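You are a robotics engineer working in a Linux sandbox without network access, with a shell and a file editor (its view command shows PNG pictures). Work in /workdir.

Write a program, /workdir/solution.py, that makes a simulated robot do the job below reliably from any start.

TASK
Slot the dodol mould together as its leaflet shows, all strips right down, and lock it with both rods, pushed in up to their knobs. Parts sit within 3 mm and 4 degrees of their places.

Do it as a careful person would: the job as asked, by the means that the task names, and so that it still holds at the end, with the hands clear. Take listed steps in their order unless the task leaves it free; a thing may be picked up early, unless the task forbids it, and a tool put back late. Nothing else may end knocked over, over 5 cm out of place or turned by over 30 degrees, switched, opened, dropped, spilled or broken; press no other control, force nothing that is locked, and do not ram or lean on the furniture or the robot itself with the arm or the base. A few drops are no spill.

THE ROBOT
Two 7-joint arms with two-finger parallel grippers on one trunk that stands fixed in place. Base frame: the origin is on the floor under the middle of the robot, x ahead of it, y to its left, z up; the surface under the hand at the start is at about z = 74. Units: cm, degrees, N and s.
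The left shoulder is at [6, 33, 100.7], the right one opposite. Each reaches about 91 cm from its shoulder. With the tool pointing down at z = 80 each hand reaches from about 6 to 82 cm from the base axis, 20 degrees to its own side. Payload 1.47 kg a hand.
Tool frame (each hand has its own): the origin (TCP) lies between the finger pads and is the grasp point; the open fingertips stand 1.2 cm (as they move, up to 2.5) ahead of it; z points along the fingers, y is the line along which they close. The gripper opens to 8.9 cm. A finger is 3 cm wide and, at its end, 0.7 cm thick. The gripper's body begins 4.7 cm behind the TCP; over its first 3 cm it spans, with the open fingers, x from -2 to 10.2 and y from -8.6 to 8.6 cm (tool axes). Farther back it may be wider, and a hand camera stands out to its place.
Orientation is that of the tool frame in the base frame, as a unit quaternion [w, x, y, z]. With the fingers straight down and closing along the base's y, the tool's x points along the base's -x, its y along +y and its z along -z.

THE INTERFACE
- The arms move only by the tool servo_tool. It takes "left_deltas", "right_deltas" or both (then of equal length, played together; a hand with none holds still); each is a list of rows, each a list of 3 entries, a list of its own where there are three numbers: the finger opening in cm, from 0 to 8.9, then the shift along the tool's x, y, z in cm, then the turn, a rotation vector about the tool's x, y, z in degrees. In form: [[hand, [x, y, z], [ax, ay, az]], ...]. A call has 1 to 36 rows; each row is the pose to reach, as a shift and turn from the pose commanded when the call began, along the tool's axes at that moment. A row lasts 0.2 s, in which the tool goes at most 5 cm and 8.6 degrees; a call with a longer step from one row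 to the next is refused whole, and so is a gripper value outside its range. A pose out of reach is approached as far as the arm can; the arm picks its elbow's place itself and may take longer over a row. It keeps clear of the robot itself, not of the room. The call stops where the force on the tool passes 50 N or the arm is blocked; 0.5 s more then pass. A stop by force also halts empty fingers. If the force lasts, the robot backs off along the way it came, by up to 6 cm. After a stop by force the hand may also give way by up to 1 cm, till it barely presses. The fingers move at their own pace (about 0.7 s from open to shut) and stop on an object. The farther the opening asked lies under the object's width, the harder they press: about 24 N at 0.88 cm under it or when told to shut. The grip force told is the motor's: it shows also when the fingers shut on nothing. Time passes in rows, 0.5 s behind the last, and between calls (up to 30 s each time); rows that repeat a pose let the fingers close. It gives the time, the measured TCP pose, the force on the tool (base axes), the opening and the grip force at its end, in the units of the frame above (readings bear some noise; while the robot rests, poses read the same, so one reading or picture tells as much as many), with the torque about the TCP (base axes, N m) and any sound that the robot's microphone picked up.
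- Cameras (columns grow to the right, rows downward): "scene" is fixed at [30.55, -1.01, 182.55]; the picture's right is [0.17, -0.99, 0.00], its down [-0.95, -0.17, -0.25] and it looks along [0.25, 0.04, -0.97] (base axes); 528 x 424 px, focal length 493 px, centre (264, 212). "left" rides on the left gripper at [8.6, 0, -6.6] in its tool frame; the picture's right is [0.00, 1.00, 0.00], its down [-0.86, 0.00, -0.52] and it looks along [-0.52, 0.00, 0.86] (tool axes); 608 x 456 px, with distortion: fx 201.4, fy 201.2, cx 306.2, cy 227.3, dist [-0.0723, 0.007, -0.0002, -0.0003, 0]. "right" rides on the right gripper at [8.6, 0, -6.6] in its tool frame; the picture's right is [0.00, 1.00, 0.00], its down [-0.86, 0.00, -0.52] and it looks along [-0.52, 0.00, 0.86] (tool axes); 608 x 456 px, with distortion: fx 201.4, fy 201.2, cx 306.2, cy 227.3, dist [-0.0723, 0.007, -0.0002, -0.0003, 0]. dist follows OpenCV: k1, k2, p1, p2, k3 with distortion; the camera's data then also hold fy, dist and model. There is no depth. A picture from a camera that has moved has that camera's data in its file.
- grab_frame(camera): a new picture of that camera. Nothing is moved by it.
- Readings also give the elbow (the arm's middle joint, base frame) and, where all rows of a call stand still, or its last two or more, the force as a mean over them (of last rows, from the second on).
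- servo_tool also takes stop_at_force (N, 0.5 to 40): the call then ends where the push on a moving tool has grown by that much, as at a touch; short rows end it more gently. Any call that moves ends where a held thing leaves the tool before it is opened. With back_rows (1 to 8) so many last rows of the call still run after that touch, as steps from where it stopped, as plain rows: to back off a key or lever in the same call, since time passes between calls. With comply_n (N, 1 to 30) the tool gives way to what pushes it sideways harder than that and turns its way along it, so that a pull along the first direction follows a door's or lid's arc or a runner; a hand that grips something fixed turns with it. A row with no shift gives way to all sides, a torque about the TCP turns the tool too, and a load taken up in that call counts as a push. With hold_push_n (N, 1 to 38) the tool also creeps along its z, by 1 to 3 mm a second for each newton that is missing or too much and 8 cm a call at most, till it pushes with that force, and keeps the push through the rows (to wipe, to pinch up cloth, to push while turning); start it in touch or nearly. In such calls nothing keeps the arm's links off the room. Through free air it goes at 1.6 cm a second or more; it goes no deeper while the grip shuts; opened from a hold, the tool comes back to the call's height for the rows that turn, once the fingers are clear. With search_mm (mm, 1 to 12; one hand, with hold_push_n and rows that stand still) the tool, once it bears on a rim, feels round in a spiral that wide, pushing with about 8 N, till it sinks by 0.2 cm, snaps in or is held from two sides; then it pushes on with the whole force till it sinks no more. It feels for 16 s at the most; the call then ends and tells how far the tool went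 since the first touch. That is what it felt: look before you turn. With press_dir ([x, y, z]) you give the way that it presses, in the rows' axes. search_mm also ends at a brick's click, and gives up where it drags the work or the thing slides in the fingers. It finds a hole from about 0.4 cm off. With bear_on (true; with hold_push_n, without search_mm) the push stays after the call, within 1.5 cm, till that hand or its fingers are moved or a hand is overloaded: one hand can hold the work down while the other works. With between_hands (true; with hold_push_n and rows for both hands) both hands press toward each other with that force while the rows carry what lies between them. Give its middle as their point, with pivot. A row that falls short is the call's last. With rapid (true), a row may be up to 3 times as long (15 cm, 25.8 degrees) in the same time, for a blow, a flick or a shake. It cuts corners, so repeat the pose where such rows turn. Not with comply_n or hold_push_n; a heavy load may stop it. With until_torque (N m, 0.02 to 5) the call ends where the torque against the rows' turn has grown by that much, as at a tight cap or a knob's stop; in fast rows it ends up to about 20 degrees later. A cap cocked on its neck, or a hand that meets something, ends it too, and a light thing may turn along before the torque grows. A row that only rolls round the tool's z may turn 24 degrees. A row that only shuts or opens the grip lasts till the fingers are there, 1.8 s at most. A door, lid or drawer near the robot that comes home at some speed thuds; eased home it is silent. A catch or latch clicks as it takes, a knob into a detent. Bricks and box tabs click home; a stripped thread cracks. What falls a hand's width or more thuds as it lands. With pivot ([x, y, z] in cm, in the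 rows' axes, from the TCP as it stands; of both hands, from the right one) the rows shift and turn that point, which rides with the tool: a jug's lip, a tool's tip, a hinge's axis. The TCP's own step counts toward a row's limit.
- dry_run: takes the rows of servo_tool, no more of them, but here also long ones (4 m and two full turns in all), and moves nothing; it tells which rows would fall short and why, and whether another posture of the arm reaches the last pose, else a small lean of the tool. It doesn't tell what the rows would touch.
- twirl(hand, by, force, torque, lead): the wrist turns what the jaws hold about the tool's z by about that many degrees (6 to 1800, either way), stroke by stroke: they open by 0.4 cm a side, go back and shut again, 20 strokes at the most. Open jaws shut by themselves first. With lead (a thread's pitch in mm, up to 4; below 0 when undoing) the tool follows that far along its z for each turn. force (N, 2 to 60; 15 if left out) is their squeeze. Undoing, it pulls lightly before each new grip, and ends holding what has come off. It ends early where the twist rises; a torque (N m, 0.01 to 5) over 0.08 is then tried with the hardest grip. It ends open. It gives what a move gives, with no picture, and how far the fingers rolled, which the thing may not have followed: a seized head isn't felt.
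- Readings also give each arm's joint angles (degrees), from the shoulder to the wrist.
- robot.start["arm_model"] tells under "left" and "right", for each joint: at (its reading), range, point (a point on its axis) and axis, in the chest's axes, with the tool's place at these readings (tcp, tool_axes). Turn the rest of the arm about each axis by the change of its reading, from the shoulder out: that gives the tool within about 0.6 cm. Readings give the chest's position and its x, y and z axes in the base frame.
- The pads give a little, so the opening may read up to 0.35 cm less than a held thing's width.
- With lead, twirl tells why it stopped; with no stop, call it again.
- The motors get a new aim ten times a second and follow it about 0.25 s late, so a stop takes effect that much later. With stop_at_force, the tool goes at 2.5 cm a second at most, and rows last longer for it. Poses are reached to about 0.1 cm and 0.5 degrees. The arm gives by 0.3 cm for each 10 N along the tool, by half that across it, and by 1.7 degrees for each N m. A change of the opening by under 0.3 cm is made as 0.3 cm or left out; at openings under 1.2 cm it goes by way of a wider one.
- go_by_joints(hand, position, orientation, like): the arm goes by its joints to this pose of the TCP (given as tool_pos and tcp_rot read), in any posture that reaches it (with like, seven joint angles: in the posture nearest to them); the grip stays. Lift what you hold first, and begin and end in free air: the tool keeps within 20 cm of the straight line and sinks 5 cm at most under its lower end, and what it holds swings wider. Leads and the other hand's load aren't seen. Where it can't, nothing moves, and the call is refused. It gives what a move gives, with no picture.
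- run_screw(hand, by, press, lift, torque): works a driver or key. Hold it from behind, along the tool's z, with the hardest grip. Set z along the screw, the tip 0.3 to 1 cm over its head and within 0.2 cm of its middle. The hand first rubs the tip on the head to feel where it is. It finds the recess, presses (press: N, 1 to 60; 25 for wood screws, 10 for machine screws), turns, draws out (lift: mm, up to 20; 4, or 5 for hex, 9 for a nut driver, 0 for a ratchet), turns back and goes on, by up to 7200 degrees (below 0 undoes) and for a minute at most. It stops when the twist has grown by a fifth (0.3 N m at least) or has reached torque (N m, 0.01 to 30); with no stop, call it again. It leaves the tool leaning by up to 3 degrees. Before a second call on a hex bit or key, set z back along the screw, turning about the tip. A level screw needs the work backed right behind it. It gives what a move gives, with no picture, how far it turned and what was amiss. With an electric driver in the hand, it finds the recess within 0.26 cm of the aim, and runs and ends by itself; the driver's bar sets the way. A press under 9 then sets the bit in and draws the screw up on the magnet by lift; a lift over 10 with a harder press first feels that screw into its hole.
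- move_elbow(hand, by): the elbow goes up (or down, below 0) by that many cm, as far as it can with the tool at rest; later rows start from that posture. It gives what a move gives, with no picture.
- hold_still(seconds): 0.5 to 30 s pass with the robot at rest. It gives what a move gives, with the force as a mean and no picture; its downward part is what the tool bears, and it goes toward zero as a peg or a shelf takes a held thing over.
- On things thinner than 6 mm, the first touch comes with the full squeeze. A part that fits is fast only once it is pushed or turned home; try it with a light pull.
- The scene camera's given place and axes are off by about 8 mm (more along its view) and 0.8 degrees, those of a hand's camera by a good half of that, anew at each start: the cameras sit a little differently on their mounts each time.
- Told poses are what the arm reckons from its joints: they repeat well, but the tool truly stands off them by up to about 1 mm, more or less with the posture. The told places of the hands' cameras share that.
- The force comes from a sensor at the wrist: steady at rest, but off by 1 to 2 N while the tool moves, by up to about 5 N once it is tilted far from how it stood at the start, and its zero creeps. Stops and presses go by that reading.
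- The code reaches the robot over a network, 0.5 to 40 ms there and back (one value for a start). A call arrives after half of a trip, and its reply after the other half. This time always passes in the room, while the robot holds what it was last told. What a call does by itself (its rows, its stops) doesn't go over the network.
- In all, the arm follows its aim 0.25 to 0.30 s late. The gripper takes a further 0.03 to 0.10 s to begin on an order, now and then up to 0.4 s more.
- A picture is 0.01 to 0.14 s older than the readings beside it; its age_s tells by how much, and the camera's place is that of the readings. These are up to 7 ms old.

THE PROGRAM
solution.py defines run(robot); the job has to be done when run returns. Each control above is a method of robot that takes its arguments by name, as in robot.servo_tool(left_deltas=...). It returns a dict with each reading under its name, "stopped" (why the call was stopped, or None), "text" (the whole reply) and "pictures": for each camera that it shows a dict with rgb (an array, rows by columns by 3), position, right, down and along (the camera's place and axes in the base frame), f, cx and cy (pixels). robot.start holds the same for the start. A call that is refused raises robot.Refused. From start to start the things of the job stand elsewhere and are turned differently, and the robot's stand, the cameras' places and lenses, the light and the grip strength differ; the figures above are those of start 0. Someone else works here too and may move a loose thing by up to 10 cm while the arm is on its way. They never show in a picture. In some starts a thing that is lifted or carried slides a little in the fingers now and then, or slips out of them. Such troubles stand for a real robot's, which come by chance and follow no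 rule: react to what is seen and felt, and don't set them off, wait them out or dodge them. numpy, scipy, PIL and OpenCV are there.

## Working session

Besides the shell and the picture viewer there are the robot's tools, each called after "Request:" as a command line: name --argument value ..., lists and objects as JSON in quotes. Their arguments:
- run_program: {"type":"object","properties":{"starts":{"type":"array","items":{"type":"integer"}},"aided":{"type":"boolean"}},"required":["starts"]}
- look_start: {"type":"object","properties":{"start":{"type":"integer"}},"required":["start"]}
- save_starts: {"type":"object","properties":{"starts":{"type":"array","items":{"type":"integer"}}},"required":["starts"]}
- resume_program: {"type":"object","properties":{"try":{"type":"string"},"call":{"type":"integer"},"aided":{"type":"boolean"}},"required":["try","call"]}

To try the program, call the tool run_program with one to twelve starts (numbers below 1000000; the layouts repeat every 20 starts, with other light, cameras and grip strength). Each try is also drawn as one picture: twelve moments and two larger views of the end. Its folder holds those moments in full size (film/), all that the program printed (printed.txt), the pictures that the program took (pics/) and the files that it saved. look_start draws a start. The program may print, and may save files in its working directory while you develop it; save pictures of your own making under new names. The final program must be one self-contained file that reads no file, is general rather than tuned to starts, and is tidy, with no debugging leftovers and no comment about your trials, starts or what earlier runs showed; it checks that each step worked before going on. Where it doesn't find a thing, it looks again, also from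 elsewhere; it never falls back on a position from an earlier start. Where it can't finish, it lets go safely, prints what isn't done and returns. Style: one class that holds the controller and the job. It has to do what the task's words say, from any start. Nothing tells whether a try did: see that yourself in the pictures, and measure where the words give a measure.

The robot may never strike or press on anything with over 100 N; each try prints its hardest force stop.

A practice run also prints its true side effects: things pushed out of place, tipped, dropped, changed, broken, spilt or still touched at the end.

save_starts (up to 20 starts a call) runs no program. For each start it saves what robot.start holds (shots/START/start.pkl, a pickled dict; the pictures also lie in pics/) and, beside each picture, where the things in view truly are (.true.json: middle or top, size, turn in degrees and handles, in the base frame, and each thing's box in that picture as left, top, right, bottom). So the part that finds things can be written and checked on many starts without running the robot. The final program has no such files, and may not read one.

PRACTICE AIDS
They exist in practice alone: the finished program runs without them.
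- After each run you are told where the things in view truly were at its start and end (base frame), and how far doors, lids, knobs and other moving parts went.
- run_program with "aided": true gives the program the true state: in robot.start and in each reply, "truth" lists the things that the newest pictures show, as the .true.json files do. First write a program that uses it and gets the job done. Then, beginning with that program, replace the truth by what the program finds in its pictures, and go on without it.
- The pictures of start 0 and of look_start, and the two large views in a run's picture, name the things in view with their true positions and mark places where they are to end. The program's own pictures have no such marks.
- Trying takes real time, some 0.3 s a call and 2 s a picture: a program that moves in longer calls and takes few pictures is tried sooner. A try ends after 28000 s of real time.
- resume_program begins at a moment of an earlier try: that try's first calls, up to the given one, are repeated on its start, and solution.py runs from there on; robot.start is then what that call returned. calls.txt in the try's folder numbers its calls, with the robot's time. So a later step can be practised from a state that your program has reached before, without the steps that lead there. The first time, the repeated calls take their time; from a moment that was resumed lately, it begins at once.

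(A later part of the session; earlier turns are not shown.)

```bash
cd /workdir && cat src/b_vision.py
```

```text
# ---------------------------------------------------------------- seeing

def camera_pose(picture):
    pose = np.eye(4)
    pose[:3] = np.column_stack([picture[key] for key in ("right", "down", "along", "position")])
    return pose


class View:
    """A hand camera's picture, with the camera's pose and the hands that stand in its way."""

    def __init__(self, picture, hand, mount, hands):
        self.hand, self.hands, self.lens, self.told = hand, hands, picture, camera_pose(picture)
        self.pose = self.told @ mount
        self.image = cv2.GaussianBlur(picture["rgb"].astype(np.float32), (0, 0), 0.6)
        levels = np.log(self.image + 20)
        self.tinted = 200 * (levels - 0.6 * levels.mean(2, keepdims=True))
        self.colours = {}

    def shade(self, points):
        """The typical colour at these points, as redness, yellowness and brightness."""
        points = points[self.sees(points)]
        return np.median(shades(sample(self.image, self.project(points)[0][None])[0]), axis=0)

    def sort_colours(self, plate):
        """Tell how much each pixel looks like each material, given the shade of the base's plate."""
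        red, yellow, bright = np.moveaxis(shades(self.image) - plate.astype(np.float32), -1, 0)
        self.colours = {
            "brown": ramp(red - 0.3 * np.minimum(yellow, 0.1), 0.06, 0.11) * ramp(red, 0.48, 0.36) * ramp(bright, 0, -0.2),
            "red": ramp(red, 0.28, 0.45) * ramp(yellow - red, -0.15, -0.3),
            "white": ramp(yellow + red, -0.13, -0.22) * ramp(bright, -0.55, -0.15),
            "yellow": ramp(yellow - red, 0.03, 0.12) * ramp(bright, -1.0, -0.6),
            "tan": ramp(yellow, -0.13, -0.07) * ramp(red, 0.12, 0.06) * ramp(bright, -0.7, -0.4)}

    def project(self, points):
        """The pixels of these points, and which of them lie in the picture."""
        x, y, z = np.moveaxis(carry(inv(self.pose), points), -1, 0)
        depth = np.maximum(z, np.hypot(x, y) / 2.8)
        x, y = x / depth, y / depth
        k1, k2, p1, p2, k3 = self.lens["dist"]
        r = x * x + y * y
        scale = 1 + r * (k1 + r * (k2 + r * k3))
        u = (x * scale + 2 * p1 * x * y + p2 * (r + 2 * x * x)) * self.lens["f"] + self.lens["cx"]
        v = (y * scale + 2 * p2 * x * y + p1 * (r + 2 * y * y)) * self.lens["fy"] + self.lens["cy"]
        height, width = self.image.shape[:2]
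        return np.stack([u, v], -1), (z > 1) & (u > 4) & (v > 4) & (u < width - 5) & (v < height - 5)

    def sees(self, points, things=()):
        """Which of these points are in the picture and not behind a hand or one of the things."""
        seen = self.project(points)[1]
        for pose, boxes, margin in self.hands + [(t.pose, t.shape.boxes, -0.03) for t in things]:
            seen[seen] = ~hidden(self.pose[:3, 3], points[seen], pose, boxes, margin)
        return seen

    def amount(self, colour, points):
        """How many of these points are in sight and show a colour."""
        return sample(self.colours[colour], self.project(points)[0][None])[0] @ self.sees(points)

    def uncovered(self, things):
        """A mask that is 0 where the picture shows a hand or one of the things, bar the base's plate."""
        mask = np.ones(self.image.shape[:2], np.float32)
        for pose, boxes, margin in self.hands + [(t.pose, t.shape.boxes[int(t.shape is BASE):], 0.2) for t in things]:
            for low, high in boxes + [[-margin], [margin]]:
                axis = np.argmax(high - low)
                rims = corners([(low, np.where(np.arange(3) == axis, low, high))])
                steps = np.linspace(0, high - low, int(max(high - low) / 3) + 2) * np.eye(3)[axis]
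                pixels, inside = self.project(carry(pose, rims + steps[:, None]))
                for k in np.flatnonzero(inside[:-1].any(1) | inside[1:].any(1)):
                    hull = cv2.convexHull(pixels[k:k + 2].reshape(-1, 2).round().astype(np.int32))
                    cv2.fillConvexPoly(mask, hull, 0)
        return mask


def ramp(values, zero, one):
    return np.clip((values - zero) / (one - zero), 0, 1)


def shades(rgb):
    red, green, blue = np.moveaxis(np.log(rgb + 4), -1, 0)
    return np.stack([red - green, green - blue, green], -1)


def sample(image, pixels, how=cv2.INTER_LINEAR):
    return cv2.remap(image, pixels.astype(np.float32), None, how, borderMode=cv2.BORDER_REPLICATE)


def edge_probes(shape, pose, view, things, searching):
    """For each visible edge point: how it moves with the pose, and the edges that lie across it.

    A rod is round and shiny, so its outline is told by tint more than by brightness.
    """
    eye = carry(inv(pose), view.pose[:3, 3])
    points, tangents = rod_outline(eye) if shape is LOCKING_ROD else (shape.points, shape.tangents)
    seen = view.sees(carry(pose, points), things)
    if shape is not LOCKING_ROD:
        seen &= ~hidden(eye, points + 0.4 * unit(eye - points), np.eye(4), shape.boxes, 0.025)
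    points, tangents = points[seen], tangents[seen]
    pixels = view.project(carry(pose, points))[0]
    flow = (view.project(carry(pose, points[:, None] + 0.01 * np.eye(3)))[0] - pixels[:, None]) / 0.01
    along = np.einsum("ni,nij->nj", tangents, flow)
    clear = np.linalg.norm(along, axis=1) > 2.5
    if clear.sum() < 6:
        return None
    points, pixels, flow, along = points[clear], pixels[clear], flow[clear], unit(along[clear])
    across = along[:, ::-1] * [1, -1]
    by_shift = np.einsum("nij,nj->ni", flow, across)
    slopes = np.hstack([by_shift, np.radians(np.cross(points, by_shift))])

    offsets = np.arange(-49, 50) / 2 if searching else np.arange(-9, 10) / 2
    lines = pixels[:, None] + offsets[:, None] * across[:, None]
    image = view.tinted if shape is LOCKING_ROD else view.image
    before, middle, after = (sample(image, lines + step * along[:, None], cv2.INTER_CUBIC) for step in (-1.2, 0, 1.2))
    profile = (before + middle + after) / 3
    rise = np.linalg.norm(profile[:, 2:] - profile[:, :-2], axis=2)
    slant = np.linalg.norm(after - before, axis=2)[:, 1:-1] / 2.4
    strength = rise ** 2 / (rise ** 2 + 4 * slant ** 2 + 25)
    if searching and shape.colour:
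        match = grey_dilation(sample(view.colours[shape.colour], lines)[:, 1:-1], size=(1, 9))
        strength *= 0.5 + 0.5 * match
    left, right = np.roll(rise, 1, 1), np.roll(rise, -1, 1)
    strength *= (rise >= left) & (rise > right)
    strength[:, [0, -1]] = 0
    places = offsets[1:-1] + 0.25 * np.clip((left - right) / np.minimum(left - 2 * rise + right, -1e-6), -1, 1)
    return slopes, strength, places


def search_step(slopes, strength, start, spread, rng):
    """The change of pose that puts the most points on edges: many random tries climb uphill."""
    chosen = rng.permutation(len(slopes))[:400]
    slopes, strength = slopes[chosen].astype(np.float32), strength[chosen]
    width, rows = strength.shape[1], np.arange(len(chosen)) * strength.shape[1]

    def scores(steps):
        places = np.clip(2 * steps.astype(np.float32) @ slopes.T + width / 2, 0, width - 1).astype(np.int32)
        return 300 * field[rows + places].mean(-1) - 0.5 * np.sum(((steps + start) / spread) ** 2, -1)

    steps = rng.normal(size=(5000, 6)) * spread * rng.uniform(0.3, 1.3, (5000, 1)) - start
    steps[0] = 0
    for blur, kept in ((1.6, 100), (1.2, 60), (1.0, 40), (0.8, 25), (0.6, 12)):
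        bell = -0.5 * (np.arange(-10, 11)[None] / 2 / blur) ** 2
        field = np.exp(grey_dilation(np.log(strength + 0.02), structure=bell)).ravel()
        steps = steps[np.argsort(-scores(steps))[:kept]]
        stride = np.linalg.cholesky(inv(3 * slopes.T @ slopes / len(slopes) / blur ** 2 + np.diag(4 / spread ** 2)))
        for _ in range(2):
            sizes = rng.uniform(0.3, 1.5, (kept, 12, 1)) * (np.arange(12) > 0)[:, None]
            tries = steps[:, None] + sizes * rng.normal(size=(kept, 12, 6)) @ stride.T
            steps = tries[np.arange(kept), scores(tries).argmax(1)]
    return steps[scores(steps).argmax()]


def fit(shape, guess, views, spread, things=(), searches=2):
    """Move a shape from a guessed pose until its edges lie on those in the pictures.

    `spread` is how far off the guess may be, along and about the shape's own axes. The result
    tells the pose, the number of edge points in sight, and the share of them that found an edge.
    """
    pose, spread, rng = guess, np.array(spread, float), np.random.default_rng(0)
    prior = np.diag(1 / spread ** 2)
    for stage in range(searches + 2):
        probes = [edge_probes(shape, pose, view, things, stage < searches) for view in views]
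        if not any(probes):
            return Record(pose=guess, count=0, share=0.0, information=prior)
        slopes, strength, places = map(np.vstack, zip(*filter(None, probes)))
        start, step, rows = untwist(inv(guess) @ pose), np.zeros(6), np.arange(len(slopes))
        if stage < searches:
            step = search_step(slopes, strength, start, spread, rng)
        for tolerance in (1.0, 0.8, 0.6, 0.6):
            misses = places - (slopes @ step)[:, None]
            merit = strength * np.exp(-0.5 * (misses / tolerance / 1.3) ** 2)
            miss, weight = misses[rows, merit.argmax(1)], merit.max(1)
            information = slopes.T @ (slopes * weight[:, None]) / 0.7 ** 2 + prior
            step = step + np.linalg.solve(information, slopes.T @ (weight * miss) / 0.7 ** 2 - prior @ (start + step))
        pose = pose @ twist(step)
    return Record(pose=pose, count=len(weight), share=weight.mean(), information=information)


def calibrate(views, base):
    """From several views of the base: its pose, and how each camera truly sits on its hand."""
    sightings = []
    for view in views:
        found = fit(BASE, base, [view], [0.8, 0.8, 0.7, 0.8, 0.8, 1.5])
        if found.count > 100 and found.share > SURE:
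            doubt = inv(found.information) + np.diag(np.repeat([0.04, 0.08], 3) ** 2)
            sightings.append((view, inv(found.pose) @ view.pose, np.linalg.cholesky(inv(doubt)).T))
    if any(sum(view.hand == hand for view, _, _ in sightings) < 3 for hand in HANDS):
        raise Setback("the cameras did not see the base well enough")

    def unpack(steps):
        return base @ twist(steps[:6]), dict(zip(HANDS, map(twist, steps[6:].reshape(2, 6))))

    def misfits(steps):
        pose, mounts = unpack(steps)
        return np.concatenate([steps / np.r_[3, 3, 0.1, 0.1, 0.1, 3, [0.5] * 12]] + [
            weights @ untwist(seen @ inv(view.told @ mounts[view.hand]) @ pose)
            for view, seen, weights in sightings])
    best = least_squares(misfits, np.zeros(18), loss="soft_l1", f_scale=2)
    log('calibration', len(sightings), np.linalg.norm(best.fun[18:].reshape(-1, 6), axis=1))  #DEV
    return unpack(best.x)


def colour_volume(views, colour, grid, known):
    """How well the pictures agree on a colour at each point of a grid, known things left out."""
    total, weight = 0, 0.25
    for view in views:
        pixels, inside = view.project(grid)
        pixels = pixels.reshape(-1, grid.shape[2], 2)
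        free = sample(view.uncovered([t for t in known if colour in t.shape.pattern]), pixels)
        worth = free.reshape(inside.shape) * inside * (25 / np.linalg.norm(grid - view.pose[:3, 3], axis=-1)) ** 2
        total, weight = total + worth * sample(view.colours[colour], pixels).reshape(inside.shape), weight + worth
    return (total / weight).astype(np.float32)


def likely_places(shape, views, middle, known):
    """Level poses at which a shape's pattern of colours fits the table best, the best first."""
    xs, ys = middle[0] + np.arange(-33, 27, GRID), middle[1] + np.arange(-66, 66, GRID)
    heights = middle[2] + np.array(shape.heights)
    grid = np.stack(np.meshgrid(heights, xs, ys, indexing="ij"), -1)[..., [1, 2, 0]]
    volumes = {colour: colour_volume(views, colour, grid, known) for colour in shape.pattern}
    maps = {colour: volume.max(0) ** 2 for colour, volume in volumes.items()}
    offsets = np.stack(np.meshgrid(*[np.arange(-70, 71) * GRID] * 2, [0], indexing="ij"), -1)[:, :, 0]
    headings, scores = np.arange(0, 360 if shape is LOCKING_ROD else 180, 2.5), []
    for heading in headings:
        x, y = np.moveaxis(carry(turn(z=-heading), offsets), -1, 0)[:2]
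        score = 0
        for colour, patches in shape.pattern.items():
            kernel = 0
            for weight, (x0, x1), (y0, y1) in patches:
                patch = ramp(np.minimum(x - x0, x1 - x), -GRID / 2, GRID / 2) * ramp(
                    np.minimum(y - y0, y1 - y), -GRID / 2, GRID / 2)
                kernel = kernel + weight * patch / patch.sum()
            score = score + cv2.filter2D(maps[colour], -1, kernel.astype(np.float32), borderType=cv2.BORDER_CONSTANT)
        scores.append(score)
    best, heading_at = np.max(scores, 0), headings[np.argmax(scores, 0)]
    while best.max() > 0.15:
        cell = np.unravel_index(best.argmax(), best.shape)
        pose = shift(xs[cell[0]], ys[cell[1]]) @ turn(z=heading_at[cell])
        x, y = np.moveaxis(carry(inv(pose), grid[0]), -1, 0)[:2]
        best[(np.abs(x) < 8) & (np.abs(y) < 1.8)] = 0
        on_line = (np.abs(x) < 8.5) & (np.abs(y) < 0.4)
        columns = next(iter(volumes.values()))[:, on_line] ** 4 + 1e-9
        slope, level = np.polyfit(x[on_line], heights @ columns / columns.sum(0), 1, w=columns.max(0) ** 0.25)
        yield pose @ shift(z=level) @ turn(y=-np.degrees(np.arctan(slope)))


def postures(shape, place, rolls):
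    """The ways in which a shape may lie at a place, each with the doubt that is left about it."""
    if shape is BASE:
        return [(on_table(place) @ turn(z=angle), [1.2, 1.2, 0.5, 0.5, 0.5, 2.5]) for angle in (0, 90)]
    if shape is LOCKING_ROD:
        return [(place, [0.7, 0.4, 0.8, 0.01, 3, 1.5])]
    upright, flat = {"white": (1.4, 0.2), "brown": (0.2, 1.0)}[shape.colour]
    sinks = np.interp(np.abs(np.sin(np.radians(rolls))), (0, 1), (upright, flat))
    return [(shift(z=-sink) @ place @ turn(x=roll), [0.9, 0.6, 0.6, 12, 2.5, 2.5]) for roll, sink in zip(rolls, sinks)]


def colour_support(shape, pose, views, things):
    """How much of a part's surface is in sight, and the share of that which shows its colour."""
    points, normals, areas = shape.skin
    if shape.colour == "white":
        areas = areas * (normals @ pose[2, :3] > 0.6)
    seen_area = good_area = 1e-6
    for view in views:
        eye = carry(inv(pose), view.pose[:3, 3])
        facing = dot(normals, unit(eye - points))[:, 0] * areas
        seen = (facing > 0) & view.sees(carry(pose, points), things)
        if shape is not LOCKING_ROD:
            seen &= ~hidden(eye, points, np.eye(4), shape.boxes, 0)
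        if seen.any():
            pixels = view.project(carry(pose, points[seen]))[0]
            seen_area += facing[seen].sum()
            good_area += facing[seen] @ sample(view.colours[shape.colour], pixels[None])[0]
    return seen_area, good_area / seen_area


def measure(shape, guess, views, spread, things=(), searches=2):
    """Fit a shape, and judge by its edges and its colour whether it is really there.

    It is `sure` if both agree. It is `likely`, which will do for a thing that is expected there,
    if its edges are clear although shadow has taken its colour.
    """
    found = fit(shape, guess, views, spread, things, searches)
    area, found.coloured = colour_support(shape, found.pose, views, things) if shape.colour else (1, 1)
    found.shape, found.merit = shape, area * (found.coloured - 0.5) * found.share ** 2
    in_sight = found.count > 22 * min(len(views), 2)
    found.sure = in_sight and found.share > SURE and found.coloured > 0.55
    found.likely = found.sure or in_sight and found.share > 0.62 - 0.6 * min(found.coloured, 0.33)
    return found


def remeasure(part, views, things):
    """Measure a part near its known pose. A strip may well lie level, and right on the table."""
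    if part.shape is LOCKING_ROD:
        upright = 0.15 if len(views) < 4 else 1
        spread = 0.3 * np.where(np.abs(part.pose[2, :3]) > 0.7, upright, 1)
        return measure(part.shape, part.pose, views, [*spread, 0.01, upright, 1], things)
    tries = [measure(part.shape, part.pose, views, [0.4, 0.3, 0.3, 6, 1.5, 1.5], things),
             measure(part.shape, levelled(part.pose), views, [0.4, 0.3, 0.3, 1, 0.7, 0.7], things)]
    found, points = max(tries, key=lambda one: one.share), corners(part.shape.boxes)
    bedded = shift(z=TABLE - underside(levelled(found.pose), part.shape.boxes)) @ levelled(found.pose)
    if np.abs(carry(bedded, points) - carry(found.pose, points)).max() < 0.48:
        found.pose = bedded
    return found


def measure_held(shape, tool, place, views, things):
    """Measure a part between the fingers, in which it may have slid or swung from its known place."""
    squeezed = np.abs(place[1, :3])
    spread = np.r_[0.7 - 0.5 * squeezed, 0.8 + 2.5 * squeezed]
    spread[3] *= 0.01 if shape is LOCKING_ROD else 1
    swings = (0, 6, -6, 13, -13, 22, -22)
    tries = [measure(shape, tool @ turn(y=swing) @ place, views, spread, things) for swing in swings]
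    best = tries[np.argmax([one.likely + one.share - 0.03 * bool(swing) for one, swing in zip(tries, swings)])]
    if np.linalg.norm(untwist(inv(tool @ place) @ best.pose)[3:]) > 3:
        return measure(shape, best.pose, views, spread, things, 1)
    return best


def overlap(one, other):
    """Whether two things would have to fill the same space. Crossed strips may pass through each other's notches."""
    if other.shape is BASE:
        return gap_to([other], one.pose, one.shape.boxes) < -0.6
    parallel = abs(one.pose[:3, 0] @ other.pose[:3, 0]) > 0.95
    return parallel and clearance(one.pose, hull(one.shape.boxes), other.pose, hull(other.shape.boxes))[0] < -0.25


def find(wanted, views, middle, known, thorough=False):
    """Search the table for a thing of each of the wanted shapes, which share their colours."""
    rolls, spare = (np.arange(0, 360, 45), 3) if thorough else (np.arange(0, 360, 90), 1)
    tries = [measure(shape, guess, views, spread, known, 3) for shape in dict.fromkeys(wanted)
             for place in islice(likely_places(shape, views, middle, known), len(wanted) + spare)
             for guess, spread in postures(shape, place, rolls)]
    DEBUG(tries)  #DEV
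    found = []
    for best in sorted(tries, key=lambda one: -one.merit):
        if best.sure and not any(overlap(best, other) for other in known[:1] + found):
            found.append(best)
    return found[:len(wanted)]
```

```bash
cd /workdir && cat src/c_plan.py
```

```text
# ---------------------------------------------------------------- planning

def ways_to_grip(shape):
    """A hand's poses in a part's frame, each with its cost and the width that it spans.

    A strip is best taken at its middle. A rod is best taken nearer its tip, with the camera that
    way too, which leaves room for the other hand at the knob.
    """
    rod, ways = shape is LOCKING_ROD, []
    if rod:
        sides = [(roll, 0, 2 * ROD_RADIUS, (0.8, 0.5, 0.25)) for roll in range(0, 360, 20)]
        spots = [3.5, 1.8, 0, -1.8, -3.5, 10, -10]
    else:
        sides = [(roll, STRIP_HEIGHT / 2, shape.width, (1.9, 1.4, 1.0, 0.7)) for roll in (0, 180)]
        sides += [(roll, shape.width / 2, STRIP_HEIGHT, (shape.width + 0.7, shape.width - 0.15)) for roll in (90, 270)]
        spots = [x for x in np.array([0, 1, -1, 2, -2, 3, -3, 4, -4]) * (LONG_WALL_AT + LONG_DIVIDER_AT) / 4
                 if abs(x) < shape.length / 2 - FINGER_HALF_WIDTH]
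    for (roll, surface, width, depths), heading, lean in product(sides, (0, 180), (0, 12, 24, 36, 48, -15)):
        hand, rolled = pointing(heading, lean) @ shift(z=-FINGERTIP), turn(x=roll)
        ahead, sine = np.cos(np.radians(heading)), np.sin(np.radians(abs(lean)))
        for (rank, depth), x in product(enumerate(depths), spots):
            if lean == 0 or depth > FINGER_HALF_WIDTH * sine:
                tip = x + ahead * (depth + FINGER_HALF_WIDTH * sine) * np.tan(np.radians(lean)) / 2
                awkward = abs(x - spots[0]) / 7 + rod * heading / 400
                ways.append((awkward + abs(lean) / 50 + rank / 2, width, rolled @ shift(tip, 0, surface - depth) @ hand))
        if rod and heading == 0 and 0 <= lean <= 36:
            tip = KNOB - ROD / 2 - 0.3 - FINGER_HALF_WIDTH * np.cos(np.radians(lean))
            ways.append((2 + lean / 50, 2 * KNOB_RADIUS, rolled @ shift(tip, 0, -1.1) @ hand))
    costs, widths, grips = map(np.array, zip(*ways))
    return Record(costs=costs, widths=widths, grips=grips)


def fits(tool, width, slack, solids, margin=0.1):
    """Whether a hand in this pose, shut on a width or opened by some slack, touches none of the solids."""
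    boxes = np.vstack([hand_boxes(width + slack), hand_boxes(width + 0.7)[:2]])
    return all(clearance(tool, boxes, *solid).min() > margin for solid in solids)


def seats():
    """Each part's shape and its pose on the base, in the leaflet's order."""
    middle = FLOOR + STRIP_HEIGHT / 2
    lengthways = [(LONG_WALL, LONG_WALL_AT), (LONG_WALL, -LONG_WALL_AT),
                  (LONG_DIVIDER, LONG_DIVIDER_AT), (LONG_DIVIDER, -LONG_DIVIDER_AT)]
    crossways = [(SHORT_WALL, SHORT_WALL_AT), (SHORT_WALL, -SHORT_WALL_AT), (SHORT_DIVIDER, SHORT_DIVIDER_AT),
                 (SHORT_DIVIDER, 0), (SHORT_DIVIDER, -SHORT_DIVIDER_AT)]
    places = [(shape, shift(x, 0, middle) @ turn(z=90)) for shape, x in lengthways]
    places += [(shape, shift(0, y, middle)) for shape, y in crossways]
    places += [(LOCKING_ROD, shift(x, ROD / 2 - KNOB - POST_OUTER, HOLE_HEIGHT) @ turn(z=90))
               for x in (LONG_WALL_AT, -LONG_WALL_AT)]
    return [Record(shape=shape, seat=seat, pose=None, done=False) for shape, seat in places]


def alike(shape):
    """The turns that leave a part looking the same."""
    if shape is LOCKING_ROD:
        return np.array([turn(x=angle) for angle in range(0, 360, 10)])
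    return np.array([turn(), turn(z=180)])


def way_in(shape):
    """Where a part starts on its way into its seat, as a shift in the seat's frame."""
    return shift(x=KNOB - ROD - 1.5) if shape is LOCKING_ROD else shift(z=POST_TOP - FLOOR + 0.8)


def ends(shape):
    return np.array([[-shape.length / 2, 0, 0], [shape.length / 2, 0, 0]])


def meeting_places(middle):
    """Poses over the table in which a part may go from one hand to the other."""
    turns = np.array([turn(z=yaw) @ turn(x=roll) for yaw in range(0, 360, 15) for roll in range(0, 360, 15)])
    return np.concatenate([shift(min(middle[0], 62) + ahead, middle[1] / 2, 92) @ turns for ahead in (0, -6)])


def slides(part, obstacle, shortest, middle_x):
    """Ways to slide a part, first along and then across itself, each in small steps, the shortest first.

    They lead away from an obstacle or from what props the part up, and not to the table's front edge.
    """
    along, top = unit(part.pose[:3, 0] * [1, 1, 0]), part.pose[:3, np.abs(part.pose[2, :3]).argmax()]
    across, forward = np.cross(UP, along), middle_x - part.pose[0, 3]
    slope = 0 if part.shape is LOCKING_ROD else (top * np.sign(top[2]) - obstacle) @ across
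    strokes, options = (0, 1, -1, 1.5, -1.5, 2.1, -2.1, 3, -3, 4, -4, 6, -6, 8, -8, 11, -11, 15, -15), []
    for ahead, aside in product(strokes, strokes[:13]):
        end, length = ahead * along + aside * across, abs(ahead) + abs(aside)
        downhill = abs(slope) < 0.08 or aside * np.sign(slope) >= (2 if abs(ahead) < 6 else 0)
        if downhill and length >= shortest and forward - end[0] < max(18, forward + 0.5):
            run = np.linspace(0, length, int(2 * length) + 2)[1:, None]
            steps = np.clip(ahead, -run, run) * along + np.sign(aside) * np.maximum(run - abs(ahead), 0) * across
            options.append((length + abs(forward - end[0] - 4) / 10, steps))
    return [steps for _, steps in sorted(options, key=lambda option: option[0])]


def strain(hand, tools, later, steepest=50):
    """The cost of holding a hand in each of some poses, and then in others; endless where it cannot."""
    ease = np.minimum(comfort(hand, tools), comfort(hand, later))
    upright = -tools[..., 2, 2] > np.cos(np.radians(steepest))
    return np.where((ease > 0) & upright, 1 - ease + 2 * np.abs(tools[..., 2, 1]), np.inf)


def cheapest(costs):
    """The indices of the costs that are not endless, the lowest first."""
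    return np.argsort(costs)[:np.isfinite(costs).sum()]


def cheapest_pairs(costs):
    """The rows and columns of a table's costs that are not endless, the lowest first."""
    return zip(*np.unravel_index(cheapest(costs.ravel()), costs.shape))


def arm_balls(hand, tool):
    """The middles of balls that cover an arm from its gripper to its elbow."""
    arm = posture(hand, tool)
    return np.vstack([carry(tool, [[0, 0, -18], [0, 0, -WRIST_TO_TCP]]), np.linspace(arm.wrist, arm.elbow, 4)])


def arms_gap(hand, solids, other_solids):
    """The gap between the two arms. Their solids, as (pose, boxes), begin with the grippers."""
    balls, other_balls = arm_balls(hand, solids[0][0]), arm_balls(OTHER[hand], other_solids[0][0])
    return min(np.linalg.norm(balls[:, None] - other_balls, axis=2).min() - 2 * ARM_RADIUS,
               *(distance(balls, *solid) - ARM_RADIUS for solid in other_solids),
               *(distance(other_balls, *solid) - ARM_RADIUS for solid in solids),
               *(clearance(*mine, *theirs).min() for mine in solids for theirs in other_solids))


def glide(start, goal, stride=2.5):
    """Even steps on the straight way from one pose to another."""
    way = untwist(inv(start) @ goal)
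    count = int(max(np.linalg.norm(way[:3]) / stride, np.linalg.norm(way[3:]) / 8)) + 1
    return [start @ twist(way * share) for share in np.arange(1, count + 1) / count]


def through(poses):
    """The longest steps that the arm takes, from the first of some poses through all the others."""
    return [step for start, goal in zip(poses, poses[1:]) for step in glide(start, goal, 4.6)]


def sweep(hand, start, goal, bulge):
    """Steps from one pose to another, in which the wrist's angles change evenly and its way bulges."""
    first, last = (np.r_[arm.wrist, arm.bend, arm.swing, arm.roll] for arm in (posture(hand, start), posture(hand, goal)))
    count = int(np.abs((last - first) / [3.5, 3.5, 3.5, 6, 6, 7]).max() + np.linalg.norm(bulge)) + 1
    states = [first + share * (last - first) + 4 * share * (1 - share) * np.r_[bulge, 0, 0, 0]
              for share in np.arange(1, count) / count]
    return through([start] + [tool_pose(hand, state[:3], *state[3:]) for state in states] + [goal])


def patch(pose, half_x, half_y, height):
    """A grid of points on a level rectangle."""
    return carry(pose, list(product(np.linspace(-half_x, half_x, 15), np.linspace(-half_y, half_y, 15), [height])))
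```

```bash
cd /workdir && sed -n 1,420p src/d_job.py
```

```text
class MouldAssembly:
    """The robot's controller and the job."""

    def __init__(self, robot):
        self.robot, self.reading = robot, robot.start
        self.aim = {hand: self.tool(hand) for hand in HANDS}
        self.opening = dict.fromkeys(HANDS, WIDE_OPEN)
        self.held = dict.fromkeys(HANDS)
        self.mount = dict.fromkeys(HANDS, np.eye(4))
        self.plate, self.base, self.middle = {}, None, None
        self.keep_out = np.array([TRUNK])
        self.seats, self.loose, self.tried, self.failures = seats(), [], [], 0
        self.ways = {shape: ways_to_grip(shape) for shape in {seat.shape for seat in self.seats}}

    # ------------------------------------------------------------ moving

    def tool(self, hand):
        pose = shift(*self.reading[hand + "_tool_pos"])
        pose[:3, :3] = Rotation.from_quat(np.roll(self.reading[hand + "_tcp_rot"], -1)).as_matrix()
        return pose

    def gap(self, hand):
        return self.reading[hand + "_finger_gap"]

    def play(self, hand, path, **options):
        """Run a hand through a list of poses. Tells whether it was stopped or fell short on the way."""
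        for first in range(0, len(path), 21):
            poses = path[first:first + 21]
            if first:
                poses = through([self.aim[hand], poses[0]]) + poses[1:]
            steps = [untwist(inv(self.aim[hand]) @ pose).tolist() for pose in poses]
            rows = [[float(self.opening[hand]), step[:3], step[3:]] for step in steps]
            self.reading = self.robot.servo_tool(**{hand + "_deltas": rows}, **options)
            lag = untwist(inv(poses[-1]) @ self.tool(hand))
            astray = self.reading["stopped"] or np.linalg.norm(lag[:3]) > 0.17 or np.linalg.norm(lag[3:]) > 0.65
            self.aim[hand] = self.tool(hand) if astray else poses[-1]
            if astray: log('   astray', hand, lag, self.reading["stopped"], self.reading[hand + "_wrist_force"], self.gap(hand))  #DEV
            self.check_loads()
            if self.reading["stopped"] or np.linalg.norm(lag[3:]) > 3 or np.linalg.norm(lag[:3]) > 1:
                return True
        return False

    def check_loads(self):
        for hand, load in self.held.items():
            if load and self.gap(hand) < max(load.gap - 0.5, 0.6 * load.gap - 0.05):
                self.held[hand] = None
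                raise Setback(f"a {load.shape.name} slipped out of the fingers")

    def go(self, hand, goal):
        """Move straight to a pose nearby. An arm that was pressing on something takes two goes."""
        for _ in range(2):
            if not self.play(hand, glide(self.aim[hand], goal) + [goal]):
                return
            if self.reading["stopped"]:
                break
        raise Setback(f"the {hand} hand was held up on its way")

    def nudge(self, hand, position):
        """Bring a hand exactly to a position nearby, and leave its orientation alone."""
        for _ in range(3):
            miss = position - self.tool(hand)[:3, 3]
            if np.abs(miss @ self.aim[hand][:3, :3]).max() > 0.055:
                self.go(hand, shift(*miss) @ self.aim[hand])
        if np.linalg.norm(position - self.tool(hand)[:3, 3]) > 0.25:
            raise Setback(f"the {hand} arm falls short of its place")

    def feel(self, hand, goal, force):
        """Move straight toward a pose until something is touched. Tells whether it was."""
        return self.play(hand, glide(self.aim[hand], goal, stride=0.3), stop_at_force=force)

    def set_fingers(self, hand, opening):
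        self.opening[hand] = opening
        self.play(hand, [self.aim[hand]] * 2)

    def solids(self, hand, tool):
        """The boxes of a hand and of what it holds, for the hand in a given pose."""
        load = self.held[hand]
        if load:
            return [(tool, hand_boxes(load.gap)), (tool @ load.place, load.shape.boxes)]
        return [(tool, hand_boxes(self.opening[hand]))]

    def lowest(self, hand, tool):
        return min(underside(*solid) for solid in self.solids(hand, tool))

    def raised(self, hand, tool, height=SAFE_HEIGHT):
        """A hand's pose, lifted till the hand and its load are over a height."""
        return shift(z=max(height - self.lowest(hand, tool), 0)) @ tool

    def room(self, hand, tool, other_tool=None):
        """The least gap from a hand in this pose to the other arm, the trunk and what stands behind the work."""
        other, mine = OTHER[hand], self.solids(hand, tool)
        theirs = self.solids(other, self.tool(other) if other_tool is None else other_tool)
        return min(arms_gap(hand, mine, theirs), *(clearance(*solid, np.eye(4), self.keep_out).min() for solid in mine))

    def route(self, hand, goal):
        """A path up, over everything on the table and down again, or None if there is no room."""
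        start = self.aim[hand]
        over_start, over_goal = self.raised(hand, start), self.raised(hand, goal)
        needed = min(1.5, self.room(hand, start) - 0.3, self.room(hand, goal) - 0.3)
        reach = max(FULL_REACH, *posture(hand, np.array([over_start, over_goal])).reach) + 0.3
        for back, aside, up in sorted(product((0, 8, 16, 24), (0, 10, 20), (0, 8)), key=sum):
            across = sweep(hand, over_start, over_goal, (-back, SIDE[hand] * aside, up))
            sags, steps = np.array([SAFE_HEIGHT - 1 - self.lowest(hand, pose) for pose in across]), np.arange(len(across))
            lifts = np.max(sags - 1.5 * np.abs(steps[:, None] - steps), axis=1).clip(0)
            across = through([over_start] + [shift(z=lift) @ pose for lift, pose in zip(lifts, across)] + [over_goal])
            path = glide(start, over_start) + across + glide(over_goal, goal)
            if posture(hand, np.array(across)).reach.max() < reach and all(self.room(hand, pose) > needed for pose in path):
                return path
        return None

    def travel(self, hand, goal):
        """Bring a hand to a pose anywhere, with the other one making way if it must."""
        other = OTHER[hand]
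        if not self.held[hand] and self.winding(hand) > 90:
            self.unwind(hand)
        for attempt in range(3):
            path = self.route(hand, goal) if self.held[other] or self.room(hand, goal) > 1.5 else None
            if not path and not self.held[other]:
                self.follow(other, self.route(other, self.rest(other)))
                path = self.route(hand, goal)
            if not path:
                self.follow(hand, self.route(hand, self.rest(hand)))
                path = self.route(hand, goal)
            self.follow(hand, path)
            lag = untwist(inv(goal) @ self.tool(hand))
            if np.linalg.norm(lag[:3]) < 0.7 and np.linalg.norm(lag[3:]) < 1.5 and (attempt or self.winding(hand) < 150):
                return
            self.unwind(hand)
            if attempt and not self.held[other]:
                self.swing(hand, self.raised(hand, goal, SAFE_HEIGHT + 10))
        raise Setback(f"the {hand} arm did not reach its pose")

    def follow(self, hand, path):
        if not path:
            raise Setback(f"there is no room for the {hand} arm to move")
        if self.play(hand, path + [path[-1]]) and self.reading["stopped"]:
            raise Setback(f"the {hand} arm was stopped: {self.reading['stopped']}")

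    def rest(self, hand):
        return shift(54, SIDE[hand] * 47, 98) @ pointing(-SIDE[hand] * 60 * bool(self.held[hand]), 0)

    def winding(self, hand):
        """How far an arm has wound itself up: its joints drift against each other as the hand turns."""
        return np.abs(np.take(self.reading[hand + "_joint angles"], [0, 2, 4]) * [1, 1, 0.85]).max()

    def unwind(self, hand):
        """Bring an arm back to its resting pose, in its plain posture."""
        log('UNWIND', hand, self.reading[hand + "_joint angles"])  #DEV
        self.follow(hand, self.route(hand, self.rest(hand)))
        self.swing(hand, self.rest(hand))
        log('   unwound', self.reading[hand + "_joint angles"])  #DEV

    def swing(self, hand, goal):
        """Go by the joints to a pose high in the air, elbow up. Where no way is found, shift the elbow."""
        arm, rotation = posture(hand, goal), np.roll(Rotation.from_matrix(goal[:3, :3]).as_quat(), 1)
        ahead = -SIDE[hand] * bearing(arm.wrist - SHOULDER[hand])
        like = np.array([ahead, 15, 0, 110, -SIDE[hand] * arm.swing, arm.bend, SIDE[hand] * arm.roll])
        for lift in (-6, 6):
            try:
                self.reading = self.robot.go_by_joints(
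                    hand=hand, position=goal[:3, 3].tolist(), orientation=rotation.tolist(), like=like.tolist())
                break
            except self.robot.Refused:
                log('REFUSED swing')  #DEV
                self.reading = self.robot.move_elbow(hand=hand, by=lift)
        self.aim[hand] = self.tool(hand)
        self.check_loads()

    # ------------------------------------------------------------ looking

    def placed(self):
        return [seat for seat in self.seats if seat.pose is not None]

    def things(self, but=None):
        """Everything on the table whose place is known."""
        return [thing for thing in [self.base] + self.placed() + self.loose if thing is not but]

    def snap(self, hand):
        picture = self.robot.grab_frame(camera=hand)["pictures"][hand]
        margin = 0.15 if self.plate else 0.7
        hands = [(self.tool(hand), hand_boxes(self.gap(hand))[:-1], margin),
                 (self.tool(OTHER[hand]), hand_boxes(self.gap(OTHER[hand])), margin + 0.2)]
        view = View(picture, hand, self.mount[hand], hands)
        if self.plate:
            view.sort_colours(self.plate[hand])
        keep(self, view)  #DEV
        return view

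    def vantage(self, hand, points, eyes, worth, like=None):
        """A hand's pose that puts its camera at one of the eyes, with all the points in sight."""
        turns = np.array([pointing(heading, lean) for heading in range(0, 360, 15) for lean in (0, 15, 30, 45)])
        tools = np.repeat(turns[None], len(eyes), 0)
        tools[..., :3, 3] = np.asarray(eyes)[:, None] - turns[:, :3, :3] @ CAMERA[:3, 3]
        cameras = tools @ CAMERA
        rays = (points - cameras[..., None, :3, 3]) @ cameras[..., :3, :3]
        x, y = np.moveaxis(rays[..., :2] / np.maximum(rays[..., 2:], 0.1), -1, 0)
        framed = (np.abs(x) < 1.35) & (y > -1.0) & (y < np.where(np.abs(x) < 0.3, 0.6, 0.1))
        like = self.aim[hand] if like is None else like
        turning = np.arccos(np.clip((np.einsum("nij,ij->n", turns[:, :3, :3], like[:3, :3]) - 1) / 2, -1, 1))
        ease = comfort(hand, tools)
        merits = np.reshape(worth, (-1, 1)) + 2 * framed.mean(-1) + 0.2 * ease - 0.15 * turning
        order = cheapest(np.where(ease > 0.5, -merits, np.inf).ravel())[:2500]
        blockers = self.solids(OTHER[hand], self.tool(OTHER[hand]))[:1] * bool(self.held[OTHER[hand]])
        best, best_merit = None, -99
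        for tool, eye, merit in zip(*(a[order] for a in (
                tools.reshape(-1, 4, 4), cameras[..., :3, 3].reshape(-1, 3), merits.ravel()))):
            if merit <= best_merit:
                break
            merit -= sum(2 * hidden(eye, points, pose, boxes, 0.3).mean() for pose, boxes in blockers)
            if merit > best_merit and self.lowest(hand, tool) > SAFE_HEIGHT - 0.5 and self.has_room(hand, tool):
                best, best_merit = tool, merit
        if best is None:
            raise Setback(f"the {hand} hand has nowhere to look from")
        return best

    def has_room(self, hand, tool):
        load = self.held[OTHER[hand]]
        if load:
            return all(self.room(hand, tool, other_tool) > 2.5 for other_tool in [None] + load.next_poses)
        return clearance(tool, hand_boxes(WIDE_OPEN), np.eye(4), self.keep_out).min() > 1

    def look(self, hand, points, eye, like=None):
        """Take a picture of some points from a place, or from as near to it as the arm gets."""
        offsets = np.array(list(product((0, -4, -8, -14, 4), (0, 5, -5, 10, -10), (0, 4))))
        self.opening[hand] = WIDE_OPEN
        self.travel(hand, self.vantage(hand, points, eye + offsets, -np.linalg.norm(offsets, axis=1) / 20, like))
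        return self.snap(hand)

    def watch(self, hand, points, across):
        """Take a picture of some points from close by, looking along a direction as well as can be."""
        middle = points.mean(0)
        eyes = np.array([middle + distance * (turn(z=around) @ turn(y=-up))[:3, 0] for around in range(0, 360, 20)
                         for up in (25, 35, 45, 60, 80) for distance in (13, 17, 22, 28)])
        rays = points - eyes[:, None]
        worth = np.mean(np.abs(unit(rays) @ across) * 20 / np.linalg.norm(rays, axis=2), axis=1)
        self.opening[hand] = WIDE_OPEN
        self.travel(hand, self.vantage(hand, points, eyes, worth))
        return self.snap(hand)

    def move_base(self, pose):
        """Take note of the base's place. Where it first stood is the table's middle, with tall things behind."""
        self.base.pose = on_table(pose)
        for seat in self.placed():
            seat.pose = self.base.pose @ seat.seat
        if self.middle is None:
            self.middle = self.base.pose[:3, 3].copy()
        back = max(self.middle[0] + 18, pose[0, 3] + 15)
        self.keep_out = np.array([TRUNK] + [span((back + behind, 150), (-99, 99), (0, TABLE + height))
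                                            for behind, height in ((0, 8), (3, 30))])

    def follow_base(self, views, things=()):
        """Measure the base afresh, and put each view in its exact place against it."""
        around = self.placed() + list(things)
        found = measure(BASE, self.base.pose, views, [0.5, 0.5, 0.05, 0.05, 0.05, 1], around)
        log('   base', found.count, '%.2f' % found.share, untwist(inv(self.base.pose) @ found.pose))  #DEV
        if not found.sure:
            raise Setback("the base is not where it was")
        self.move_base(found.pose)
        for view in views:
            own = measure(BASE, self.base.pose, [view], [0.1, 0.1, 0.1, 0.2, 0.2, 0.2], around, 1)
            log('    view', view.hand, own.count, '%.2f' % own.share, untwist(inv(self.base.pose) @ own.pose))  #DEV
            if own.sure:
                view.pose = self.base.pose @ inv(own.pose) @ view.pose

    def find_base(self):
        """Find the base, use it to calibrate the hands' cameras, and see which end bears the brass caps."""
        middle, views = np.array([62, 0, TABLE]), []
        for ahead, aside, hand in product((44, 54, 36), (22, 36), HANDS):
            self.travel(hand, shift(ahead, SIDE[hand] * aside, 101) @ pointing(0, 22))
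            views.append(self.snap(hand))
            views[-1].sort_colours(views[-1].shade(patch(shift(*middle), 20, 45, 0)) + PLATE_OVER_TABLE)
            found = find([BASE], views[-1:], middle, [])
            if found:
                break
        else:
            raise Setback("the base was not found")
        self.base = Record(shape=BASE, pose=None)
        self.move_base(found[0].pose)
        middle = self.base.pose[:3, 3]
        outline = carry(self.base.pose, list(product((-8, 8), (-12, 12), [4])))
        for hand in HANDS:
            outward = bearing(middle - SHOULDER[hand])
            for roll, lean, eye in ((-70, 15, (-3, 6, 24)), (0, 30, (-6, 0, 22)), (70, 15, (0, -3, 24))):
                views.append(self.look(hand, outline, middle + np.multiply(eye, [1, SIDE[hand], 1]),
                                       pointing(outward + SIDE[hand] * roll, lean)))
        pose, self.mount = calibrate(views, self.base.pose)
        for view in views:
            view.pose = view.told @ self.mount[view.hand]
        self.plate = {hand: np.median([view.shade(patch(pose, 8, 8, FLOOR)) for view in views[-6:] if view.hand == hand], 0)
                      for hand in HANDS}
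        for view in views:
            view.sort_colours(self.plate[view.hand])
        caps = [(x + aside, (POST_OUTER + CAP_OUTER) / 2, POST_TOP)
                for x in (-LONG_WALL_AT, LONG_WALL_AT) for aside in (-0.6, 0, 0.6)]
        self.move_base(max(pose, pose @ turn(z=180),
                           key=lambda way: sum(view.amount("yellow", carry(way, caps)) for view in views)))
        log('calibrated', untwist(pose), [untwist(m) for m in self.mount.values()])  #DEV

    def overlook(self, hand, spots, step):
        """Pictures from above of places along the table. Each step shifts the points of view."""
        views = []
        for aside, ahead in spots:
            origin = self.base.pose[:3, 3] if aside < 10 else self.middle
            spot = shift(*origin) @ shift((0, -4, 3)[step % 3], SIDE[hand] * (aside + 4 * (step % 2)))
            views.append(self.look(hand, carry(spot, list(product((-13, 12), (-8, 8), [2]))),
                                   carry(spot, [ahead, 0, 26]), pointing(0, 20)))
        return views

    def recover_base(self, views):
        """Find the base again, wherever it has been pushed."""
        found = measure(BASE, self.base.pose, views, [0.5, 0.5, 0.05, 0.05, 0.05, 1], self.placed())
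        found = [found] if found.sure else find([BASE], views, self.middle, [])
        if not found:
            raise Setback("the base was not found")
        self.move_base(found[0].pose @ turn(z=0 if found[0].pose[:3, 0] @ self.base.pose[:3, 0] > 0 else 180))

    def survey(self, step):
        """Look over the whole table, and find all that is not yet in its seat."""
        views = [view for hand in HANDS for view in self.overlook(hand, ((8, 3), (22, -7), (35, 3), (49, -5)), step)]
        self.recover_base(views)
        self.loose = []
        for seat in self.seats:
            if seat.pose is None:
                seat.pose = self.base.pose @ seat.seat
                if self.misfit(seat, views) is None:
                    seat.pose = None
        for colour in ("brown", "white", "yellow"):
            wanted = [seat.shape for seat in self.seats if seat.shape.colour == colour and seat.pose is None]
            self.loose += find(wanted, views, self.middle, self.things(), thorough=step > 0)
        for part in self.loose:
            part.pose = remeasure(part, views, self.things(but=part)).pose
        report(self, 'survey', self.things())  #DEV

    # ------------------------------------------------------------ choosing grips

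    def obstacles(self, but=()):
        """The table, what stands behind the work and the things on it, as poses and boxes."""
        solids = [(thing.pose, thing.shape.boxes) for thing in self.things() if thing not in but]
        return [slab(TABLE)] + solids + [(np.eye(4), self.keep_out)]

    def strays(self):
        """The loose parts that lie on the base."""
        over_base = np.array([span((-9, 9), (-POST_OUTER, POST_OUTER), (FLOOR, 30))])
        return [part for part in self.loose if gap_to([part], self.base.pose, over_base) < 0]

    def candidates(self, shape):
        """The parts of a shape that are next in turn: those on the base, else those on which nothing lies."""
        parts = [part for part in self.loose if part.shape is shape]
        if not parts:
            raise Setback(f"no {shape.name} was found")
        free = [part for part in parts if min(gap_to(self.things(but=part), shift(z=up) @ part.pose, shape.boxes)
                                              for up in (1, 2, 3)) > -0.2]
        return [part for part in self.strays() if part in parts] or free or parts

    def seatings(self, hand, seat, grips, widths, margin=0.15):
        """For each grip, the cost of seating the part with it, and the part's pose on the base."""
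        costs, poses = np.full(len(grips), np.inf), np.array([seat.seat] * len(grips))
        useful = np.flatnonzero((seat.shape is not LOCKING_ROD) | (grips[:, 0, 3] < KNOB - ROD / 2))
        turned = alike(seat.shape)[:, None] @ grips[useful]
        home, solids = self.base.pose @ seat.seat, self.obstacles(but=self.strays())
        strains = strain(hand, home @ turned, home @ way_in(seat.shape) @ turned)
        for k, best, cost in zip(useful, strains.argmin(0), strains.min(0)):
            poses[k] = seat.seat @ alike(seat.shape)[best]
            part = self.base.pose @ poses[k]
            if np.isfinite(cost) and fits(part @ grips[k], widths[k], LEAVING, [(part, seat.shape.boxes)] + solids, margin):
                costs[k] = cost
        return costs, poses

    def meetings(self, giver, shape, grip, width, costs):
        """The grips with which the other hand can take a part over: their cost, number and the part's pose."""
        ways, taker, back = self.ways[shape], OTHER[giver], shift(z=-8)
        poses = meeting_places(self.middle)
        strains = strain(giver, poses @ grip, poses @ grip @ back, 65)
        poses, strains = poses[np.isfinite(strains)], strains[np.isfinite(strains)]
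        giving = hand_boxes(width + PASSING)
        for k in cheapest(costs):
            other, taking = ways.grips[k], hand_boxes(ways.widths[k] + PASSING)
            pairs = (grip, other), (grip @ back, other), (grip, other @ back)
            if all(clearance(mine, giving, theirs, taking).min() > 1.3 for mine, theirs in pairs):
                both = strains + strain(taker, poses @ other, poses @ other @ back, 65)
                for n in cheapest(both)[:10]:
                    if all(arms_gap(giver, [(poses[n] @ mine, giving)], [(poses[n] @ theirs, taking)]) > 1
                           for mine, theirs in pairs):
                        yield costs[k] + both[n], k, poses[n]
                        break

    def handover_plan(self, giver, shape, grip, width, seating, count):
        """The first of so many handovers that end with a grip that seats the part, or None."""
        ways, taker = self.ways[shape], OTHER[giver]
        if np.isinf(seating[taker if count == 1 else giver]).all():
            return None
        meetings = self.meetings(giver, shape, grip, width, seating[taker] if count == 1 else ways.costs)
        for _, k, pose in sorted(islice(meetings, 40 if count == 1 else 12)):
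            if count == 1 or self.handover_plan(taker, shape, ways.grips[k], ways.widths[k], seating, 1):
                return k, pose
        return None

    def seating_costs(self, seat):
        ways = self.ways[seat.shape]
        return {hand: ways.costs + self.seatings(hand, seat, ways.grips, ways.widths)[0] for hand in HANDS}

    def pick_plan(self, seat, seating):
        """The part, hand, grip and slack that fill a seat with the fewest handovers."""
        ways, choices = self.ways[seat.shape], list(product(self.candidates(seat.shape), HANDS))
        tools = np.array([part.pose @ ways.grips for part, _ in choices])
        costs = np.array([strain(hand, some, shift(z=7) @ some) for (_, hand), some in zip(choices, tools)])
        for spot in self.tried:
            costs += 0.6 * (np.linalg.norm(tools[..., :3, 3] - spot, axis=-1) < 1.2)

        def picks(costs, slack):
            for choice, k in cheapest_pairs(costs):
                part, hand = choices[choice]
                solids = [slab(underside(part.pose, part.shape.boxes) - 0.25)] + self.obstacles()
                if all(fits(tools[choice, k] @ shift(z=-back), ways.widths[k], slack, solids) for back in (0, 2)):
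                    yield part, hand, k, slack

        for slack in (TAKING, LEAVING):
            for plan in picks(costs + [seating[hand] for _, hand in choices], slack):
```

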